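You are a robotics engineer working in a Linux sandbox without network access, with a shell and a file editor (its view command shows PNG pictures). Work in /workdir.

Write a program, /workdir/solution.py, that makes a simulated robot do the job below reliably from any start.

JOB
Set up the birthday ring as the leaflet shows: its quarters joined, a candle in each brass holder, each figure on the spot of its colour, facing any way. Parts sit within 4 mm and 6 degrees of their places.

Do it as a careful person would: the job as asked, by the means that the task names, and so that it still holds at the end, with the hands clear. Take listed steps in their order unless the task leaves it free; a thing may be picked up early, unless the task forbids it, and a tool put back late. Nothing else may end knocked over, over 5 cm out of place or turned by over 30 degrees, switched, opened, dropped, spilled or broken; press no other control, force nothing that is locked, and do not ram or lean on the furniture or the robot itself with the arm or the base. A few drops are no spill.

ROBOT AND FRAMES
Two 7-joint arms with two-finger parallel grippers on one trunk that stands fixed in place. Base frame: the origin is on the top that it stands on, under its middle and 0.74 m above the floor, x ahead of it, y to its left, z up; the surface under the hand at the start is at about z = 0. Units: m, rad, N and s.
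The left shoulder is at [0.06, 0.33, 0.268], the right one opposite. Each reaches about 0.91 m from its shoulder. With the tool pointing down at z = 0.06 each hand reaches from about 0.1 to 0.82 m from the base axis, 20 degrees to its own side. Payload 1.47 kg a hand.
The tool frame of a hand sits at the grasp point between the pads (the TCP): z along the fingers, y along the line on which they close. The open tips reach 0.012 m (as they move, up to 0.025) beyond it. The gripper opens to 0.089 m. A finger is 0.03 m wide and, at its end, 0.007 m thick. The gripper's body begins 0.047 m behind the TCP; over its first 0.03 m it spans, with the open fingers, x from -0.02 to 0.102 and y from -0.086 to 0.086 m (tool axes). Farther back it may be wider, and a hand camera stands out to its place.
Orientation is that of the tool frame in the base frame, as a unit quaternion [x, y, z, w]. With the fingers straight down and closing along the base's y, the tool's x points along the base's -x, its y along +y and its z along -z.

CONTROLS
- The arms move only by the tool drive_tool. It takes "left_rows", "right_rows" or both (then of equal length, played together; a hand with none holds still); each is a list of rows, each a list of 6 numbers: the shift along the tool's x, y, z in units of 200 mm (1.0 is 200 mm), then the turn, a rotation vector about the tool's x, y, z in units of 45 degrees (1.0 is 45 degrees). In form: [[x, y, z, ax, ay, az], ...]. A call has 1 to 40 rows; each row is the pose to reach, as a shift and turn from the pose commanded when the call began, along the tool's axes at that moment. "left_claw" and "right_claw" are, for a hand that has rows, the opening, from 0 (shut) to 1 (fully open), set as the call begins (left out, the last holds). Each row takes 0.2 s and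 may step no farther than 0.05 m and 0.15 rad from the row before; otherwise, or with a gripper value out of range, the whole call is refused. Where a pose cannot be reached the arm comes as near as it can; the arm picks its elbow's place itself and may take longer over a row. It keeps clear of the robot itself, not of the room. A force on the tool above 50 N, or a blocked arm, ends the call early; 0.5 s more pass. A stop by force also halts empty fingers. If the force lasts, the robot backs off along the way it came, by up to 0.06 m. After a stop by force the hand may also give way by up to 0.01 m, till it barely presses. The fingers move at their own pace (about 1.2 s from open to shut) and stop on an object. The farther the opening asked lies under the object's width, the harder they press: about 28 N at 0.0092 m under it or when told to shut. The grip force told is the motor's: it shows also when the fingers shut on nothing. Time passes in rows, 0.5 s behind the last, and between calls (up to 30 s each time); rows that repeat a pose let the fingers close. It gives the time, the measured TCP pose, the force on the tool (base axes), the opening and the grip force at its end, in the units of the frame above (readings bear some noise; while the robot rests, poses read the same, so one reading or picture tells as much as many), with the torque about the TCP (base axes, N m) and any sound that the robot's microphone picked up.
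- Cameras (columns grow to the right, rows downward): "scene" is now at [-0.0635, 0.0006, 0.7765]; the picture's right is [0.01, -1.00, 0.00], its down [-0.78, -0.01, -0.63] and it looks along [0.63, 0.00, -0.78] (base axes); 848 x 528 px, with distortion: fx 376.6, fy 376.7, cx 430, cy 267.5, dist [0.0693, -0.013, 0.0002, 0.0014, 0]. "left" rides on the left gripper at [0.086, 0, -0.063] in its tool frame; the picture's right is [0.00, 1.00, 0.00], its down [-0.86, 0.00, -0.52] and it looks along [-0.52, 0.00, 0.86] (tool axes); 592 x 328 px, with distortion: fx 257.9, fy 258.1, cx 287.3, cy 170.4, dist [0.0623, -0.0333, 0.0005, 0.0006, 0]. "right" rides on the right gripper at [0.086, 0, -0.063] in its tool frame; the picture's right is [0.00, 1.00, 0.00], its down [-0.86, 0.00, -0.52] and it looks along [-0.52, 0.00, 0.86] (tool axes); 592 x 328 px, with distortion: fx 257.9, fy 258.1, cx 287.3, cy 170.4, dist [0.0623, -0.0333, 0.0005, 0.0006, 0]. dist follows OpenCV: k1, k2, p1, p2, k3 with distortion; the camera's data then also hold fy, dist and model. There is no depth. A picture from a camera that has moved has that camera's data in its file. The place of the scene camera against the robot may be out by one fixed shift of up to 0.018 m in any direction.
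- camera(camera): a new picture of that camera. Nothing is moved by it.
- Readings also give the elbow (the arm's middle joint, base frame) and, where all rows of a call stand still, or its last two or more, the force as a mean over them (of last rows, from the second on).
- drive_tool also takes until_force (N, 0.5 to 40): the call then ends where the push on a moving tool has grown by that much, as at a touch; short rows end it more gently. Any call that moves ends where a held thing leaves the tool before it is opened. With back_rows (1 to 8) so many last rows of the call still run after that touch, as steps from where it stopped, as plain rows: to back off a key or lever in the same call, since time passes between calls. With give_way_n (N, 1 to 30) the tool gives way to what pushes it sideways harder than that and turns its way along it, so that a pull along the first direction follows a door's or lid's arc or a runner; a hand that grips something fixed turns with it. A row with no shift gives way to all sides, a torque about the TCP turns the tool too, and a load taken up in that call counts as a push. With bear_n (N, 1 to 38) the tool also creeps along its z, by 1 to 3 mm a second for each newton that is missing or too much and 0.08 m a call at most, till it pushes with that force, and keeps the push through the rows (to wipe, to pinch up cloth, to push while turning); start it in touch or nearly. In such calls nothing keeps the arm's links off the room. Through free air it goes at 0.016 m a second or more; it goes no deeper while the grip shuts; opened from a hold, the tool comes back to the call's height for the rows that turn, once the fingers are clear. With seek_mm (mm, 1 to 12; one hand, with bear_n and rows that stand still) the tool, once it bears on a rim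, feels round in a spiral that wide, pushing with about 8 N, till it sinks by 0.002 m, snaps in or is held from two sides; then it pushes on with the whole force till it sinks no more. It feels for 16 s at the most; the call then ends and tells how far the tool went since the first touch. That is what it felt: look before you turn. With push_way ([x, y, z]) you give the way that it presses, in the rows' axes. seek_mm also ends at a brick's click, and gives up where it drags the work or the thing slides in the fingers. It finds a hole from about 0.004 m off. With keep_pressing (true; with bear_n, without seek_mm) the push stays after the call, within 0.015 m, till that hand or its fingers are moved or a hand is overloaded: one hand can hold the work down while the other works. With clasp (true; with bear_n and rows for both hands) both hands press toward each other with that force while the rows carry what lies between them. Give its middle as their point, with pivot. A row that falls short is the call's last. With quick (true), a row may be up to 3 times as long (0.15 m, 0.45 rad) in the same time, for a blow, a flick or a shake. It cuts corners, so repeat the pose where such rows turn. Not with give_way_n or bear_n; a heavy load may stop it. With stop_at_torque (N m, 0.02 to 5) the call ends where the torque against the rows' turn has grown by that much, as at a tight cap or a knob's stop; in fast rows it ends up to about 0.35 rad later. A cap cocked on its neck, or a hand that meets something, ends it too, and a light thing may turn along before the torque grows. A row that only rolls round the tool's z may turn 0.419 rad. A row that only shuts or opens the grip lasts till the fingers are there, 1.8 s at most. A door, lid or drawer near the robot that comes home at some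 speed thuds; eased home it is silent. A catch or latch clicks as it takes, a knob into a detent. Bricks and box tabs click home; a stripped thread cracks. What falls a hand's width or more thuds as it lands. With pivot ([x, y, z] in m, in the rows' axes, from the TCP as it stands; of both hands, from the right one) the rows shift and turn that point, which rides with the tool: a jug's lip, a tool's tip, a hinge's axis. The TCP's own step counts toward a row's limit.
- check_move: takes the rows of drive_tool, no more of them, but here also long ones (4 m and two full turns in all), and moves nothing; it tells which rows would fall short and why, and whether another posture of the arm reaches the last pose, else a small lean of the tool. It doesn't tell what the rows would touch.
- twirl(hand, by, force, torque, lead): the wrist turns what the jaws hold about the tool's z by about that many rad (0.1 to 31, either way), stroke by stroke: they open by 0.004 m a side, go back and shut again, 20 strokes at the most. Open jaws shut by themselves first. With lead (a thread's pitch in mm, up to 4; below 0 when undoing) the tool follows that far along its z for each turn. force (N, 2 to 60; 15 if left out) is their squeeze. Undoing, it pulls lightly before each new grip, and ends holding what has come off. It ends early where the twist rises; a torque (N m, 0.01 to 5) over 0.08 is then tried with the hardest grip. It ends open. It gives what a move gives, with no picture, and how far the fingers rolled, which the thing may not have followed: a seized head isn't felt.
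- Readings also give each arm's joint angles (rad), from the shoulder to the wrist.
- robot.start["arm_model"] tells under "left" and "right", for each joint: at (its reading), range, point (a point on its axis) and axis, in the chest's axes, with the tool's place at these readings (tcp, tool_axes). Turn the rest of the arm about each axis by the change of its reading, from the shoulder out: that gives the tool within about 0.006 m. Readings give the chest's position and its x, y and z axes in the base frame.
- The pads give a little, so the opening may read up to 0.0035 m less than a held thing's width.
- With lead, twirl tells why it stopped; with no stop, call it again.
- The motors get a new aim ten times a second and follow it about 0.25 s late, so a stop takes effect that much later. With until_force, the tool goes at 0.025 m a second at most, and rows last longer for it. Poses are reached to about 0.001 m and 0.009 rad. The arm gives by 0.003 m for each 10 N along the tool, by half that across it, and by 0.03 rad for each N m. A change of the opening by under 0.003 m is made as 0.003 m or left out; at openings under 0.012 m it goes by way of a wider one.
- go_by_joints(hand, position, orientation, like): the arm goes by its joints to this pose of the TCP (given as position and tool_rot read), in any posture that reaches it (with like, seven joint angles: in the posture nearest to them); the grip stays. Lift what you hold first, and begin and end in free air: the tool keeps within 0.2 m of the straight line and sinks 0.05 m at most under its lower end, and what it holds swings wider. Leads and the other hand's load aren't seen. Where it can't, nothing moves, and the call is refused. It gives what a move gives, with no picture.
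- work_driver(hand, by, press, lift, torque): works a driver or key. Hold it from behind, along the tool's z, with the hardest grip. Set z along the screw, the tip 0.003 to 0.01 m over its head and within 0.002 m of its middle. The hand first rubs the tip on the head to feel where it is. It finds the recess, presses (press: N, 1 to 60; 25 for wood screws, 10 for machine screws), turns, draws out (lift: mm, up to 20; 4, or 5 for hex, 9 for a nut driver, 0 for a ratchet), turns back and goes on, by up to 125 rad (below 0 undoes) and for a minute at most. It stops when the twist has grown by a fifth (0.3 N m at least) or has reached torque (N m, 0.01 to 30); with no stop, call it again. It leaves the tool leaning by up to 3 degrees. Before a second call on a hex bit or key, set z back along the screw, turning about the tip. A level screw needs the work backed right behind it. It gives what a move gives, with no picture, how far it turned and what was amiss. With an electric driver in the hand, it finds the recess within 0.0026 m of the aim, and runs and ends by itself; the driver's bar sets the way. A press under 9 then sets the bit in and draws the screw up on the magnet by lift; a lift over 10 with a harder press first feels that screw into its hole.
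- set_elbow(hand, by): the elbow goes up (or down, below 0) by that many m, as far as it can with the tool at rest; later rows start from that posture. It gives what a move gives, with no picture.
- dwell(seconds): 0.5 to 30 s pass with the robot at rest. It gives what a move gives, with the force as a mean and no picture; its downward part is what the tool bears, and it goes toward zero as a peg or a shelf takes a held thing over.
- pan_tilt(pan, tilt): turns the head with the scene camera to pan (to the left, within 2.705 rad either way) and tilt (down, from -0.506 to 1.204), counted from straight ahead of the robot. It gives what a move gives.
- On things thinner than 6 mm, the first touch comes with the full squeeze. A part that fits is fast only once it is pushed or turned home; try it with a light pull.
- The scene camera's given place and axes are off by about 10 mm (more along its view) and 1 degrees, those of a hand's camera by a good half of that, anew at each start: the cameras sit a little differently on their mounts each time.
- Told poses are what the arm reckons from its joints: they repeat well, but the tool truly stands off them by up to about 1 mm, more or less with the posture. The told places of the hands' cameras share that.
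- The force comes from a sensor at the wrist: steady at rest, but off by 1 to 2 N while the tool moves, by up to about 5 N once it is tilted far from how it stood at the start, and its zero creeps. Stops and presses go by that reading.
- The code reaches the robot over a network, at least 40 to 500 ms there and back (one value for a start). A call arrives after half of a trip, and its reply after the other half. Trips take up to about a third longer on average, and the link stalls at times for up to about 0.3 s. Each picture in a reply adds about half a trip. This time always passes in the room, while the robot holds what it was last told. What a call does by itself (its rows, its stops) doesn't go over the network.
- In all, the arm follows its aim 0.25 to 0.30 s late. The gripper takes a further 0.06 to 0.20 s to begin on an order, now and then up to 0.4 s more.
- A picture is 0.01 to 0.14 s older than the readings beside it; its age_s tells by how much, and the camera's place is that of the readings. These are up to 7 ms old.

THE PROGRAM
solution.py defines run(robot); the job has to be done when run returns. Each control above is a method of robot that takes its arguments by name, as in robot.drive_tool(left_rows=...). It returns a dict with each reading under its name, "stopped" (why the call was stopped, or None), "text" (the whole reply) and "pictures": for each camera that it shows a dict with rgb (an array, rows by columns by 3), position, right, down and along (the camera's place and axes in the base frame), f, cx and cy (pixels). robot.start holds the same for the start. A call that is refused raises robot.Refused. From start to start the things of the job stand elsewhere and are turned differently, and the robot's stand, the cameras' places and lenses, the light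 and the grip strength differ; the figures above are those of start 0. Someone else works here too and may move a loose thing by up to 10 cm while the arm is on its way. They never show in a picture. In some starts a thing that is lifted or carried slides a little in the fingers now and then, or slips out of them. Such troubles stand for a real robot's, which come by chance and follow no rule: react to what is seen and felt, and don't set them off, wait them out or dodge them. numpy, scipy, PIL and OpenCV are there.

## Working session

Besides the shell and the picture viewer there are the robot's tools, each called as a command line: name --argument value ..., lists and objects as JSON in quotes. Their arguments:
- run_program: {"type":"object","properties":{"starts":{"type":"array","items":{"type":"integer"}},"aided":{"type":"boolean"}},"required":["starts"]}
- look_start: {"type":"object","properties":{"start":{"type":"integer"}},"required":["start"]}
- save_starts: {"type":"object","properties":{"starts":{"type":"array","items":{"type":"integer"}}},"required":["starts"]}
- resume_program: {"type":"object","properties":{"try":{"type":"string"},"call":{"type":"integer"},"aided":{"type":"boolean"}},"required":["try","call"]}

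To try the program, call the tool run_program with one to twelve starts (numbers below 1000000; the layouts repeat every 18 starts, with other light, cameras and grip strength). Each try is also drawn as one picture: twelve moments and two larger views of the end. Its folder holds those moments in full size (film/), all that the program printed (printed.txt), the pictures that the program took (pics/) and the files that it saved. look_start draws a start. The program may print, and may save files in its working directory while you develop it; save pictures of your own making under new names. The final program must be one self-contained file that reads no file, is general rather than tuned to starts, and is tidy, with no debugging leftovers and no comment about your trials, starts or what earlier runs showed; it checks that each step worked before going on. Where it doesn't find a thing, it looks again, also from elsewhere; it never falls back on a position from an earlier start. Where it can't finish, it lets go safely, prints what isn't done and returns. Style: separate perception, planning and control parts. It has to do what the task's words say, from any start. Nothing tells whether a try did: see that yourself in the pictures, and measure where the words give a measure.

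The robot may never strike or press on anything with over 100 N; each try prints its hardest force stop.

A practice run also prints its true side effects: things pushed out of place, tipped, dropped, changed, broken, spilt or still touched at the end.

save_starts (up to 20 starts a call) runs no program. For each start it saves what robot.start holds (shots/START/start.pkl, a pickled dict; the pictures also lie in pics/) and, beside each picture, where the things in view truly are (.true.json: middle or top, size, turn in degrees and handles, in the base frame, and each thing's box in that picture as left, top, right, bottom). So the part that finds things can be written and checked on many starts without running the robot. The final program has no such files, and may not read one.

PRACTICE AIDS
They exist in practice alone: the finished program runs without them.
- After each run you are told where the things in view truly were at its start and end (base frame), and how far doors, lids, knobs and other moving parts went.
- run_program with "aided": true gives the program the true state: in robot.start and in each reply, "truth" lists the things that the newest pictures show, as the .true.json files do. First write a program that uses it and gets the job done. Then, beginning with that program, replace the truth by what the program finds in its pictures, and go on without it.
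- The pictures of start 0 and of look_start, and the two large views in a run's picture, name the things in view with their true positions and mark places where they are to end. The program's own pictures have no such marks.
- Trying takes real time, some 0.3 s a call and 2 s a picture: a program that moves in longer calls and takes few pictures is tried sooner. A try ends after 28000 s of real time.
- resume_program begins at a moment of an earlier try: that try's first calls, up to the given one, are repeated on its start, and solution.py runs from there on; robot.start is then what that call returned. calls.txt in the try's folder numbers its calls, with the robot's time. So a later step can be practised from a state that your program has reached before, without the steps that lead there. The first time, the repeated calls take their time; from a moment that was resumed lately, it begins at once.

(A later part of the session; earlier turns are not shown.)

```bash
cd /workdir && ls && wc -l src/*.py && cat src/a_head.py src/b_geom.py
```

```text
bak
boot.py
build.py
cal0.pkl
cal0.py
cal1.pkl
cal1.py
cals.pkl
core.py
dev.py
dv.py
e1.py
log.txt
meas.py
mk_arm.py
mont.py
pics
pv.py
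rec.py
replay.py
run_survey.py
runs
shots
sm.py
solution.py
src
start0
sub.py
t1.py
t10.py
t11.py
t12.py
t13.py
t14.py
t15.py
t16.py
t17.py
t18.py
t19.py
t2.py
t20.py
t21.py
t22.py
t23.py
t24.py
t25.py
t26.py
t27.py
t28.py
t29.py
t3.py
t30.py
t31.py
t32.py
t33.py
t4.py
t5.py
t6.py
t7.py
t8.py
t9.py
t_all.sh
t_cal.py
t_find.py
t_leaf.py
t_model.py
t_plan.py
t_planall.sh
train.py
util.py
v
x_arm.py
x_cnt.py
x_exit.py
x_ins.py
    22 src/a_head.py
   511 src/b_geom.py
    49 src/c_colours.py
   328 src/d_view.py
   140 src/e_search.py
   191 src/f_scene.py
    80 src/g_grasp.py
   213 src/h_space.py
   312 src/i_plan.py
   165 src/k_arm.py
   147 src/l_look.py
   167 src/m_handle.py
   157 src/n_job.py
  2482 total
"""Sets up the wooden birthday ring in the order of its leaflet.

The file has five parts: geometry (models of the parts and of the robot),
perception (colours, pose fitting, search), planning (grasps, free space, the
ring's site), control (guarded moves, pick, insert) and the job itself.
Lengths are in metres and angles in radians, but outlines are given in mm.
"""
import itertools
from dataclasses import dataclass, field
from functools import lru_cache

import cv2
import numpy as np
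from scipy import ndimage
from scipy.spatial import ConvexHull
from scipy.spatial.transform import Rotation

MM = 1e-3
DEG = np.pi / 180
UP = np.array([0.0, 0.0, 1.0])
NOWHERE = np.empty((0, 3))


# =============================================================================
# Geometry: poses
# =============================================================================

def rotation(vector):
    """Rotation matrix of a rotation vector."""
    return cv2.Rodrigues(np.asarray(vector, float))[0]


def rotation_vector(matrix):
    return Rotation.from_matrix(matrix).as_rotvec()


def rot_x(angle):
    return rotation([angle, 0, 0])


def rot_y(angle):
    return rotation([0, angle, 0])


def rot_z(angle):
    return rotation([0, 0, angle])


def pose(position=(0, 0, 0), axes=None):
    """A 4 x 4 pose from a position and a rotation matrix."""
    result = np.eye(4)
    result[:3, 3] = position
    if axes is not None:
        result[:3, :3] = axes
    return result


def inverse(T):
    return pose(-T[:3, :3].T @ T[:3, 3], T[:3, :3].T)


def apply(T, points):
    return np.asarray(points) @ T[:3, :3].T + T[:3, 3]


def shifted(T, shift):
    return pose(T[:3, 3] + shift, T[:3, :3])


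def turned(T, vector, about):
    """The pose turned by a rotation vector about a point."""
    turn = rotation(vector)
    return pose(about + turn @ (T[:3, 3] - about), turn @ T[:3, :3])


def unit(vector):
    vector = np.asarray(vector, float)
    return vector / (np.linalg.norm(vector, axis=-1, keepdims=True) + 1e-12)


def wrap(angle):
    return (angle + np.pi) % (2 * np.pi) - np.pi


def swing(start, end):
    """The shortest rotation vector that takes one direction to another."""
    axis = np.cross(start, end)
    if np.linalg.norm(axis) < 1e-9 and np.dot(start, end) < 0:
        return np.pi * unit(np.cross(start, [0.6, 0.8, 0.1]))
    return unit(axis) * np.arctan2(np.linalg.norm(axis), np.dot(start, end))


def aligned(T, goal):
    """The pose moved to the goal's place and swung to its axis, without a spin about that."""
    return pose(goal[:3, 3], rotation(swing(T[:3, 2], goal[:3, 2])) @ T[:3, :3])


def line(start, end, step, turn=0.13):
    """Poses in even steps along the straight way from one pose to another."""
    shift, vector = (end - start)[:3, 3], rotation_vector(end[:3, :3] @ start[:3, :3].T)
    count = 1 + int(max(np.linalg.norm(shift) / step, np.linalg.norm(vector) / turn))
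    return [pose(start[:3, 3] + share * shift, rotation(share * vector) @ start[:3, :3])
            for share in np.arange(1, count + 1) / count]


def difference(first, second, point):
    """How far a point moves, and by what angle, between two poses of one thing."""
    motion = second @ inverse(first)
    return np.linalg.norm(apply(motion, point) - point), np.linalg.norm(rotation_vector(motion[:3, :3]))


def tilt_of(T):
    """The angle between a part's axis and the vertical."""
    return np.arccos(np.clip(T[2, 2], -1, 1))


def yaw_of(T):
    return np.arctan2(T[1, 0], T[0, 0])


def polar(radius, angle):
    return np.array([radius * np.cos(angle), radius * np.sin(angle), 0.0])


def tool_axes(azimuth, lean=(0, 0, 0)):
    """Fingers down and the camera towards the azimuth, then leant by a level rotation vector."""
    return rotation(lean) @ rot_z(azimuth) @ np.diag([1.0, -1.0, -1.0])


def azimuth_and_lean(T):
    """The inverse of tool_axes."""
    lean = swing(-UP, T[:3, 2])
    return yaw_of(rotation(-lean) @ T[:3, :3]), lean


SPINS = np.array([pose(axes=rot_z(degrees * DEG)) for degrees in range(0, 360, 15)])


# =============================================================================
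# Geometry: shapes as unions of convex solids
# =============================================================================

MATERIALS = ("red", "green", "blue", "yellow", "orange", "pink", "purple", "white", "brass",
             "bore", "wax", "brown", "wood", "board", "table", "floor", "black", "hole")
MATERIAL = {name: index for index, name in enumerate(MATERIALS)}


class Shape:
    """Convex solids, each given as (material, corners in mm), with samples of edges and faces."""

    def __init__(self, solids, spacing=1.5 * MM, sidedness=1):
        self.sidedness = sidedness
        hulls = [ConvexHull(np.array(corners, float) * MM) for _, corners in solids]
        planes = [np.unique(hull.equations.round(7), axis=0) for hull in hulls]
        self.materials = np.array([MATERIAL[material] for material, _ in solids])
        self.planes = np.concatenate(planes)
        self.first_plane = np.cumsum([0] + [len(block) for block in planes[:-1]])
        self.solid_corners = [hull.points[hull.vertices] for hull in hulls]
        self.corners = np.concatenate(self.solid_corners)
        self.middle = (self.corners.min(0) + self.corners.max(0)) / 2
        self.half_size = self.corners.max(0) - self.middle
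        self.radius = np.linalg.norm(self.corners - self.middle, axis=1).max()
        self._sample_edges(hulls, spacing)
        self._sample_faces(hulls, 2 * spacing)
        outline = np.concatenate([self.corners, self.edge_points])
        cells = np.floor(outline / min(2 * spacing, 5 * MM))
        self.probes = outline[np.unique(cells, axis=0, return_index=True)[1]]

    def _sample_edges(self, hulls, spacing):
        rows = []
        for index, hull in enumerate(hulls):
            normals = hull.equations[:, :3]
            for face, side in itertools.product(range(len(normals)), range(3)):
                other = hull.neighbors[face, side]
                if other < face or normals[face] @ normals[other] > 0.9999:
                    continue
                a, b = hull.points[np.delete(hull.simplices[face], side)]
                count = max(1, round(np.linalg.norm(b - a) / spacing))
                for share in (np.arange(count) + 0.5) / count:
                    rows.append([*(a + share * (b - a)), *unit(b - a),
                                 *normals[face], *normals[other], index])
        rows = np.array(rows)
        points, first, second = rows[:, :3], rows[:, 6:9], rows[:, 9:12]
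        material = self.materials[rows[:, 12].astype(int)]
        seam = np.zeros(len(rows), bool)
        for probe in (points + 2e-5 * (first - second), points + 2e-5 * (second - first)):
            seam |= ((self.solid_distances(probe) < 0)
                     & (self.materials == material[:, None])).any(1)
        self.edge_points, self.edge_tangents = points[~seam], rows[~seam, 3:6]
        self.edge_normals = first[~seam], second[~seam]
        self.edge_materials = material[~seam]

    def _sample_faces(self, hulls, spacing):
        corners = np.concatenate([hull.points[hull.simplices] for hull in hulls])
        normals = np.concatenate([hull.equations[:, :3] for hull in hulls])
        materials = np.repeat(self.materials, [len(hull.simplices) for hull in hulls])
        sides = corners[:, 1:] - corners[:, :1]
        areas = np.cumsum(np.linalg.norm(np.cross(sides[:, 0], sides[:, 1]), axis=1) / 2)
        steps = np.arange(0.5, areas[-1] / spacing ** 2)
        face = np.searchsorted(areas, steps * spacing ** 2)
        shares = np.outer(steps, [0.754877666, 0.569840291]) % 1
        shares = np.where(shares.sum(1, keepdims=True) > 1, 1 - shares, shares)
        points = corners[face, 0] + np.einsum("nk,nkd->nd", shares, sides[face])
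        bare = self.solid_distances(points + 2e-5 * normals[face]).min(1) > 0
        self.face_points, self.face_normals = points[bare], normals[face][bare]
        self.face_materials = materials[face][bare]

    def solid_distances(self, points):
        """For each point and solid a lower bound of their distance, negative inside."""
        heights = points @ self.planes[:, :3].T + self.planes[:, 3]
        return np.maximum.reduceat(heights, self.first_plane, axis=1)

    def distance(self, points, far=0.03):
        """A lower bound of the distance to the nearest point, up to far."""
        points = points[(np.abs(points - self.middle) < self.half_size + far).all(1)]
        return min(far, self.solid_distances(points).min()) if len(points) else far

    def box_distance(self, points):
        """The distance to the nearest point, for a shape that is made of boxes."""
        heights = np.maximum(points @ self.planes[:, :3].T + self.planes[:, 3], 0)
        return np.sqrt(np.add.reduceat(heights ** 2, self.first_plane, axis=1).min())

    def cast(self, origin, directions):
        """For rays in the shape's frame: where each enters (inf if it misses) and the material."""
        slope = (directions @ self.planes[:, :3].T).astype(np.float32)
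        height = (self.planes[:, :3] @ origin + self.planes[:, 3]).astype(np.float32)
        slope[slope == 0] = 1e-12
        reach = -height / slope
        enter = np.maximum.reduceat(np.where(slope < 0, reach, 0), self.first_plane, axis=1)
        leave = np.minimum.reduceat(np.where(slope > 0, reach, np.inf), self.first_plane, axis=1)
        enter[enter >= leave] = np.inf
        depth = enter.min(1)
        return depth, np.where(np.isfinite(depth), self.materials[enter.argmin(1)], -1)


def circle(radius, middle=(0, 0), count=24):
    angles = np.arange(count) * 2 * np.pi / count
    return np.c_[np.cos(angles), np.sin(angles)] * radius + middle


def prism(outline, low, high):
    return [(x, y, z) for x, y in outline for z in (low, high)]


def box(xs, ys, zs):
    return list(itertools.product(xs, ys, zs))


def cutout(outline):
    """A piece of a figure: an outline in x and z, as thick as the figures are."""
    return [(x, y, z) for x, z in outline for y in (-6, 6)]


def taper(low, low_half_width, high, high_half_width):
    return cutout([(-low_half_width, low), (low_half_width, low),
                   (-high_half_width, high), (high_half_width, high)])


# =============================================================================
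# Geometry: the parts of the birthday ring
# =============================================================================

RING_INNER, RING_MIDDLE, RING_OUTER = 85.6 * MM, 110 * MM, 134.4 * MM
RING_HEIGHT, BOARD_HEIGHT = 20 * MM, 9 * MM
PEG_LENGTH = 14 * MM
HOLDER_HEIGHT = 29 * MM
CANDLE_SEAT = 15 * MM
FIGURE_THICKNESS = 12 * MM

# Each quarter's place in the ring, and the spots beside its tenon and beside its socket.
QUARTERS = {"blue": (0, "green", "white"), "red": (90 * DEG, "yellow", "pink"),
            "green": (-90 * DEG, "orange", "blue"), "yellow": (180 * DEG, "purple", "red")}
# The colour of each figure's spot, in the order of the leaflet.
FIGURES = {"star": "yellow", "boat": "blue", "tree": "green", "lighthouse": "white",
           "house": "purple", "four": "red", "heart": "pink", "fish": "orange"}

FURNITURE = ("table", "counter", "leaflet", "peg board", "quarter board")
# The floors of the holes in each kind of thing that has any.
HOLES = {"peg board": np.array(box((-111, -37, 37, 111), (-93, -31, 31, 93), (6,))) * MM,
         "holder": np.array([CANDLE_SEAT * UP]),
         **dict.fromkeys(QUARTERS, np.array([polar(RING_MIDDLE, degrees * DEG) for degrees in (-30, 30, 0)])
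                         + (RING_HEIGHT - PEG_LENGTH) * UP)}


def quarter_solids(colour):
    """A quarter about the ring's centre, with x through its middle and the tenon at -45 degrees."""
    def arc(radius, degrees):
        return polar(radius / MM, degrees * DEG)[:2]

    def at_end(degrees, outline):
        return [rot_z(degrees * DEG)[:2, :2] @ point for point in outline]

    inner, outer = RING_INNER / MM, RING_OUTER / MM
    bounds = np.linspace(-41, 37, 17)
    slices = [[arc(RING_INNER, degrees), arc(RING_OUTER, degrees)] for degrees in bounds]
    outlines = [first + second for first, second in zip(slices, slices[1:])]
    socket_floor = at_end(45, [(inner - 0.9, -12.3), (outer - 0.5, -12.3)])
    outlines += [
        slices[0] + at_end(-45, [(inner, 0.6), (outer, 0.6)]),
        at_end(-45, [(103.6, 0.6), (116.4, 0.6), (119.3, -10.7), (100.7, -10.7)]),
        slices[-1] + socket_floor,
        socket_floor[:1] + at_end(45, [(inner, -0.6), (102.4, -0.6), (99.3, -12.3)]),
        socket_floor[1:] + at_end(45, [(outer, -0.6), (117.6, -0.6), (120.7, -12.3)])]
    solids = [(colour, prism(outline, 0, 20)) for outline in outlines]
    for degrees, spot in zip((-30, 30), QUARTERS[colour][1:]):
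        solids.append((spot, prism(circle(17, arc(RING_MIDDLE, degrees), 40), 20, 20.05)))
    for degrees in (-30, 0, 30):
        solids.append(("hole", prism(circle(9, arc(RING_MIDDLE, degrees)), 19, 20.1)))
    return solids


def figure_solids(name):
    """A figure over the foot of its peg, with x along its width."""
    def star_point(angle):
        corners = [(0, 0), (8.6, -36 * DEG), (20.6, 0), (8.6, 36 * DEG)]
        return cutout([polar(radius, angle + off)[:2] + (0, 45.5) for radius, off in corners])

    def heart_half(side):
        return cutout([*circle(10.5, (8.3 * side, 50)), (0, 25.2)])

    def stem(colour, height):
        return colour, box((-4, 4), (-5.9, 5.9), (17, height))

    bodies = {
        "star": [stem("blue", 38)] + [("yellow", star_point((90 + 72 * k) * DEG)) for k in range(5)],
        "boat": [("blue", taper(17, 12, 29.5, 19.8)), ("brown", taper(29.5, 2, 71, 2)),
                 ("red", cutout([(-2, 33.4), (-16.1, 33.4), (-2, 61.2)])),
                 ("white", cutout([(2, 33.4), (18.7, 33.4), (2, 69)]))],
        "tree": [stem("brown", 27), ("green", taper(27, 18.6, 46, 7)),
                 ("green", taper(46, 13.4, 71, 0))],
        "lighthouse": [("white", taper(17, 12, 32, 9.6)), ("red", taper(32, 9.6, 44, 8.3)),
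                       ("white", taper(44, 8.3, 58, 6.8)), ("yellow", taper(58, 5, 66, 5)),
                       ("black", taper(66, 8, 75, 0))],
        "house": [("purple", taper(17, 14, 43, 14)), ("white", taper(43, 18.4, 61, 0))],
        "four": [("red", box((-9.8, -0.8), (-6, 6), (17, 71))), ("red", taper(31, 18, 39, 18)),
                 ("red", cutout([(-0.8, 71), (-0.8, 56.5), (10, 39), (18, 39)]))],
        "heart": [stem("green", 31), ("pink", heart_half(-1)), ("pink", heart_half(1))],
        "fish": [stem("blue", 31), ("orange", cutout(circle((14.7, 12), (-5.3, 41)))),
                 ("orange", cutout([(7, 41), (20, 29.5), (20, 52.5)]))]}
    return [("wood", prism(circle(7.3), 0, 14)), ("wood", prism(circle(11), 14, 17))] + bodies[name]


def round_solids(name):
    """A holder or a candle over its foot."""
    if name == "holder":
        return [("brass", prism(circle(7.3), 0, 14)), ("brass", prism(circle(10.5), 14, 29)),
                ("bore", prism(circle(7.1), 29, 29.05))]
    return [("wax", prism(circle(6), 0, 80) + prism(circle(4.6), 80, 85.5)
             + prism(circle(1.5), 80, 90))]


def furniture_solids(name):
    """The boards about their middles, the leaflet over its foot, the rest about the table's far left corner."""
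    return {
        "table": [("table", box((-900, 0), (-860, 0), (-0.3, 0)))],
        "counter": [("white", box((-900, -171), (25, 500), (-100, 145))),
                    ("white", box((-900, -152), (7, 500), (145, 170))),
                    ("black", box((-900, -152), (75, 500), (170, 600)))],
        "leaflet": [("white", [(x, y, z) for x, z in ((0, 0), (-150, 270), (-150, 0)) for y in (-215, 215)])],
        "quarter board": [("board", box((-149, 149), (-114, 114), (0, 9)))],
        "peg board": [("board", box((-139, 139), (-118, 118), (0, 20)))]
        + [("hole", prism(circle(8, hole / MM, 12), 19, 20.1)) for hole in HOLES["peg board"][:, :2]]}[name]


@lru_cache(maxsize=None)
def shape_of(kind):
    if kind in FURNITURE:
        return Shape(furniture_solids(kind), 4 * MM if "board" in kind else 10 * MM)
    if kind in QUARTERS:
        return Shape(quarter_solids(kind), 2 * MM)
    return Shape(figure_solids(kind)) if kind in FIGURES else Shape(round_solids(kind), sidedness=0)


@dataclass(eq=False)
class Part:
    """A part of the set: its kind, its pose (None while it is lost) and whether it is in place."""
    kind: str
    T: np.ndarray = None
    placed: bool = False
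    last_seen: np.ndarray = None

    def forget(self):
        self.last_seen, self.T, self.placed = self.middle, None, False

    @property
    def shape(self):
        return shape_of(self.kind)

    @property
    def middle(self):
        return apply(self.T, self.shape.middle)

    @property
    def upright(self):
        return tilt_of(self.T) < 20 * DEG


# =============================================================================
# Geometry: the robot
# =============================================================================

MAX_GAP = 0.0888
PAD_HALF_WIDTH = 15.5 * MM
CAMERA_PLACE = np.array([0.086, 0, -0.063])


def fingertip_reach(gap):
    """How far the fingertips lie beyond the TCP; the linkage swings them out as they close."""
    return 0.012 + 0.055 * (np.sqrt(1 - ((gap / 2 - 0.009) / 0.055) ** 2) - 0.764)


@lru_cache(maxsize=None)
def hand_shape(gap_mm, fingers_only=False):
    """The gripper, its camera and the flange in the tool frame, at an opening in whole mm."""
    tip, half = fingertip_reach(gap_mm * MM) / MM, gap_mm / 2
    solids = []
    for side in (-1, 1):
        def slab(half_width, outline):
            return [(x, side * y, z) for x in (-half_width, half_width) for y, z in outline]

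        pad = [(half, tip - 39), (half + 7, tip - 39), (half, tip - 2), (half + 7, tip - 2)]
        solids += [slab(15.5, pad) + slab(13.5, [(half, tip), (half + 7, tip)]),
                   slab(8.5, [(half + y, tip - z) for y in (7, 13.5) for z in (8, 42)]),
                   slab(15, [(half + 1, tip - 39), (half + 16, tip - 39), (half + 18, tip - 46),
                             (min(half + 20, 45), -50), (min(half + 2, 30), -50)])]
        if not fingers_only:
            elbow = min(half + 51, half * 0.75 + 55)
            solids.append(slab(10, [(half + 16, tip - 42), (half + 33, tip - 58), (half + 10, -50),
                                    (elbow, -37 - 0.013 * half ** 2), (elbow, -48 - 0.011 * half ** 2),
                                    (50, -62 - 0.55 * half)]))
    if not fingers_only:
        def section(back, front, half_width, z):
            return [(x, y * side, z) for side in (-1, 1) for x, y in (
                (back, half_width - 14), (back + 10, half_width),
                (front - 10, half_width), (front, half_width - 14))]

        solids += [section(-22, 30, 47, -46) + section(-25, 33, 54, -56)
                   + section(-33, 36, 52, -105) + section(-39, 39, 45, -152),
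                   box((-61, -25), (-18, 18), (-121, -81)),
                   [(x, y, z) for x, z in ((71, -78), (90, -99), (112, -86), (100, -64), (86, -66))
                    for y in (-16, 16)],
                   [(x, y, z) for x, z in ((35, -127), (35, -112), (80, -82), (86, -94))
                    for y in (-7, 7)],
                   prism(circle(41, count=12), -200, -150), box((-12, 12), (-55, 55), (-177, -152))]
    return Shape([("black", corners) for corners in solids], 5 * MM)


@lru_cache(maxsize=None)
def upper_arm_shape():
    """The upper arm, with x along it and y towards the trunk, where it bulges."""
    return Shape([("white", [(x, y, side * z) for x, half in ((0, 21), (130, 73), (290, 73)) for side in (-1, 1)
                             for y, z in ((-50, half), (85, half), (107, half - 20))])], 20 * MM)


class Kinematics:
    """One arm's joints, from the model that the robot tells."""
    LEVERS = np.array([0.6, 0.6, 0.45, 0.5, 0.3, 0.3, 0.18])

    def __init__(self, model, chest):
        self.zero = np.array(model["at"])
        self.limits = np.array(model["range"])
        self.points = np.array(model["point"]) + chest
        self.axes = unit(model["axis"])
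        self.tool = pose(np.array(model["tcp"]) + chest,
                         Rotation.from_matrix(np.array(model["tool_axes"]).T).as_matrix())
        self.shoulder, self.sense = self.points[0], np.sign(self.axes[0, 2])
        self.margin = 1.5 * MM

    def forward(self, joints):
        """The tool's pose, and a point on each joint's axis and that axis."""
        turn, shift = np.eye(3), np.zeros(3)
        points, axes = np.empty((7, 3)), np.empty((7, 3))
        for index, change in enumerate(joints - self.zero):
            points[index], axes[index] = turn @ self.points[index] + shift, turn @ self.axes[index]
            turn = turn @ rotation(self.axes[index] * change)
            shift = points[index] - turn @ self.points[index]
        return pose(shift, turn) @ self.tool, points, axes

    def heading(self, position):
        return np.arctan2(*(position - self.shoulder)[1::-1])

    def solve(self, T, joints, swivel=1.0):
        """The nearest joints that reach a pose, as the arm picks them, or None; swivel weighs the upper arm's roll."""
        joints = np.array(joints, float)
        for _ in range(30):
            reached, points, axes = self.forward(joints)
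            turn = cv2.Rodrigues(T[:3, :3] @ reached[:3, :3].T)[0].ravel()
            error = np.r_[T[:3, 3] - reached[:3, 3], 0.3 * turn]
            if np.abs(error).max() < 3e-4:
                return joints
            jacobian = np.c_[np.cross(axes, reached[:3, 3] - points), 0.3 * axes].T
            jacobian[:, 2] *= swivel
            step = jacobian.T @ np.linalg.solve(jacobian @ jacobian.T + 2e-4 * np.eye(6), error)
            step[2] *= swivel
            joints += step * min(1, 0.5 / np.abs(step).max())
        return None

    def posture(self, T):
        """The plain, elbow-up joints for a pose, or None where they come near a limit."""
        heading = self.heading(T[:3, 3])
        azimuth, lean = azimuth_and_lean(T)
        roll = wrap(azimuth - heading)
        joints = np.array([self.sense * heading, 0.3, 0, 1.9, 0, 0.95, -self.sense * roll])
        steps = 1 + int(np.linalg.norm(lean) / (20 * DEG))
        for share in np.arange(1, steps + 1) / steps:
            axes = tool_axes(azimuth, share * lean)
            # The wrist's place is kept while the tool is leant, so that no step is out of reach.
            position = T[:3, 3] + 0.25 * (axes[:, 2] - T[:3, 2])
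            joints = self.solve(pose(position, axes), joints, 0.3)
            if joints is None:
                return None
        return joints if self.at_ease(joints, 0.25) else None

    def rolled(self, T, joints, roll):
        """The joints for a pose with the upper arm at a given roll, which swings the elbow aside; or None."""
        return self.solve(T, np.r_[joints[:2], roll, joints[3:]], 0)

    def at_ease(self, joints, margin):
        """Whether all joints keep this far from their limits and the elbow from being stretched."""
        room = np.minimum(joints - self.limits[:, 0], self.limits[:, 1] - joints)
        return room.min() > margin and joints[3] > 0.4 + margin

    def links(self, joints):
        """The upper arm's pose, and points along the forearm and the wrist."""
        tool, points, axes = self.forward(joints)
        along, inward, flange = unit(points[2] - points[1]), self.sense * axes[1], apply(tool, (0, 0, -0.21))
        return (pose(points[1], np.c_[along, inward, np.cross(along, inward)]),
                np.concatenate([np.linspace(points[3], points[5], 8), np.linspace(points[5], flange, 3)]))

    def between(self, start, end, step):
        """Postures in even steps from one to another, each of which moves the hand by about so much."""
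        count = 1 + int(np.linalg.norm((end - start) * self.LEVERS) / step)
        return np.linspace(start, end, count + 1)[1:]
```

```bash
cd /workdir && cat src/m_handle.py
```

```text
# =============================================================================
# Control: taking and putting
# =============================================================================

HOVER = 6 * MM
SUNK = 4 * MM
MOST_SLIDE = 12 * MM


class Handler:
    """Carries out planned moves by sight and by touch."""

    def __init__(self, pilot, planner, scene):
        self.pilot, self.planner, self.scene = pilot, planner, scene

    def take(self, move):
        """Grips a part and lifts it; returns False if a look shows that the plan doesn't fit it."""
        arm, part, grasp, way = move.arm, move.part, move.grasp, move.pick.way
        self.pilot.travel(arm, way[-1], grasp.opening, move.pick.posture)
        try:
            way = self._approach(arm, part, way)
            if way:
                self._grip(arm, part, grasp, way[0])
        finally:
            if not arm.load:
                self._retreat(arm, way or move.pick.way)
        if way and not arm.feel([way[2], way[-1]], force=15):
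            raise Mishap(f"the {part.kind} is caught")
        return bool(way)

    def _approach(self, arm, part, way):
        """Goes down to a part with a look from afar and one from near; returns the way, or None if it is off."""
        for level in (self._outlook(arm, way, part.middle), 2):
            if level < len(way) - 1 and not arm.feel([way[level]]):
                raise Mishap(f"something is in the way above the {part.kind}")
            planned, middle = part.T, part.middle
            self._watch(arm, [part])
            shift, turn = difference(planned, part.T, middle)
            if shift > 3 * MM or turn > 8 * DEG:
                return None
            way = [part.T @ inverse(planned) @ T for T in way]
        return [arm.aim @ inverse(arm.view.tool) @ T for T in way]

    def _grip(self, arm, part, grasp, tool):
        """Feels the fingers down beside a part and closes them on it."""
        if not (arm.feel([shifted(tool, 4 * MM * UP)]) and arm.feel([tool], 2 * MM)):
            if arm.T[2, 3] - tool[2, 3] > 3 * MM:
                raise Mishap(f"the fingers met something beside the {part.kind}")
            arm.go([shifted(arm.aim, 1 * MM * UP)])
        arm.set_gap(0)
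        arm.load, arm.grasp, part.placed = part, grasp, False
        if not (-4.5 * MM < arm.gap - grasp.width < 2.5 * MM
                and (self._measure_load(arm, 0) or self.scene.hides(part, arm.view))):
            arm.load = None
            arm.set_gap(grasp.opening)
            raise Mishap(f"the fingers did not close on the {part.kind} as they should")

    def put(self, arm, seat, release):
        """Brings the held part into its seat, lets go and looks at the result."""
        part, way, slack = arm.load, release.way, MOST_SLIDE
        self.pilot.travel(arm, way[-1], posture=release.posture)
        if part.kind in QUARTERS and seat.hosts:
            self._watch(arm, seat.hosts)
        if not arm.feel([shifted(way[0], max(seat.depth + HOVER, 0.015) * UP)]):
            arm.feel([shifted(arm.aim, HOVER * UP)])
        for attempt in range(6):
            tool, way = self._hover(arm, seat, way, slack)
            height = self._lower(arm, seat, tool, attempt)
            if height < SUNK or not seat.depth:
                break
            excess = height - seat.depth
            if 1.8 * MM < abs(excess) < MOST_SLIDE and (attempt == 0 or excess > 0) and part.kind not in QUARTERS:
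                arm.grasp = Grasp(inverse(shifted(arm.T @ inverse(arm.grasp.T), -excess * UP)) @ arm.T, arm.grasp.width)
                height, slack = height - excess, 0
            arm.feel([shifted(arm.T, (max(seat.depth - height, 0) + HOVER / 2) * UP)], 5 * MM, 10)
        else:
            raise Mishap(f"the {part.kind} does not go in")
        sunk = arm.T @ inverse(arm.grasp.T)
        part.T, arm.load = shifted(sunk, -height * UP), None
        arm.drive([arm.T], arm.grasp.opening)
        way = [shifted(T, arm.aim[:3, 3] - way[0][:3, 3]) for T in way]
        self._retreat(arm, way[:self._outlook(arm, way, part.middle) + 1])
        self._watch(arm, [*seat.hosts, part])

    def _hover(self, arm, seat, way, slack):
        """Brings the held part right over its seat; returns the tool's pose in the seat and the way there."""
        part = arm.load
        for _ in range(4):
            if not self._measure_load(arm, slack) and seat.final:
                raise Mishap(f"the {part.kind} does not sit in the fingers as it should")
            self._compare(arm, seat.hosts)
            tool = (seat.T if part.kind in QUARTERS else aligned(part.T, seat.T)) @ arm.grasp.T
            shift, turn = difference(way[0], tool, way[0][:3, 3])
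            if shift > 5 * MM or turn > 5 * DEG:
                way = self.planner.way_into(arm, tool)
                if not way:
                    raise Mishap(f"the {part.kind} has shifted too far in the fingers")
            above = shifted(arm.aim @ inverse(arm.view.tool) @ tool, (seat.depth + HOVER / 2) * UP)
            near = np.linalg.norm((above - arm.aim)[:2, 3]) < 4 * MM and difference(above, arm.aim, UP)[1] < 4 * DEG
            if not arm.feel([shifted(above, (0 if near else HOVER / 2) * UP)], 5 * MM):
                arm.feel([shifted(arm.aim, HOVER / 2 * UP)])
            if near:
                return tool, way
        raise Mishap(f"the {part.kind} could not be brought over its place")

    @staticmethod
    def _lower(arm, seat, tool, attempt):
        """Lowers the held part as far as it goes; returns how far above its seat it then is."""
        def height():
            return arm.T[2, 3] - tool[2, 3]

        if seat.depth and arm.load.kind not in QUARTERS:
            arm.press(20, give_way_n=1)
        else:
            arm.feel([shifted(arm.aim, -(height() + 8 * MM) * UP)], 2.5 * MM)
        if seat.depth and height() > seat.depth - 4 * MM and attempt % 2:
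            arm.press(2, seek_mm=4)
        if SUNK < height() < seat.depth - 4 * MM:
            arm.press(15, give_way_n=1)
        return height()

    def set_down(self, arm):
        """Frees the hand of its load: at a free spot if it can, otherwise where it is."""
        arm.feel([shifted(arm.aim, 0.03 * UP)], force=10)
        plan = self.planner.plan_rest(arm)
        if plan:
            try:
                self.put(arm, *plan)
            except Mishap:
                pass
        if arm.load:
            part = arm.load
            arm.feel([pose(np.r_[arm.aim[:2, 3], 0.025], arm.aim[:3, :3])], 5 * MM)
            part.T, arm.load = arm.T @ inverse(arm.grasp.T), None
            part.forget()
            arm.set_gap(arm.grasp.opening)
            arm.feel([shifted(arm.aim, 0.08 * UP)])

    @staticmethod
    def _outlook(arm, way, point):
        """The last pose of a way from which the camera has a point well in its picture."""
        return max([index for index in range(3, len(way)) if arm.view.would_frame(way[index], point)]
                   or [len(way) - 1])

    @staticmethod
    def _retreat(arm, way):
        arm.feel([T for T in (way[2], way[-1]) if T[2, 3] > arm.aim[2, 3]] or [way[-1]], force=10)

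    def _measure_load(self, arm, slack):
        """Looks at how the held part sits in the fingers; returns whether that could be made out."""
        part, view = arm.load, arm.look()
        held = fit_held(view, part.shape, inverse(arm.grasp.T), slack, self.scene.known([part]))
        if held is not None:
            arm.grasp, part.T = Grasp(inverse(held), arm.grasp.width), view.tool @ held
        return held is not None

    def _watch(self, arm, parts):
        arm.look()
        self._compare(arm, parts)

    def _compare(self, arm, parts):
        """Measures these parts in the hand's last picture, and checks that the others are still there."""
        for part in self.scene.update([arm.view], parts, arm.load):
            if part in parts or not arm.load:
                raise Mishap(f"the {part.kind} is not where it was")
```

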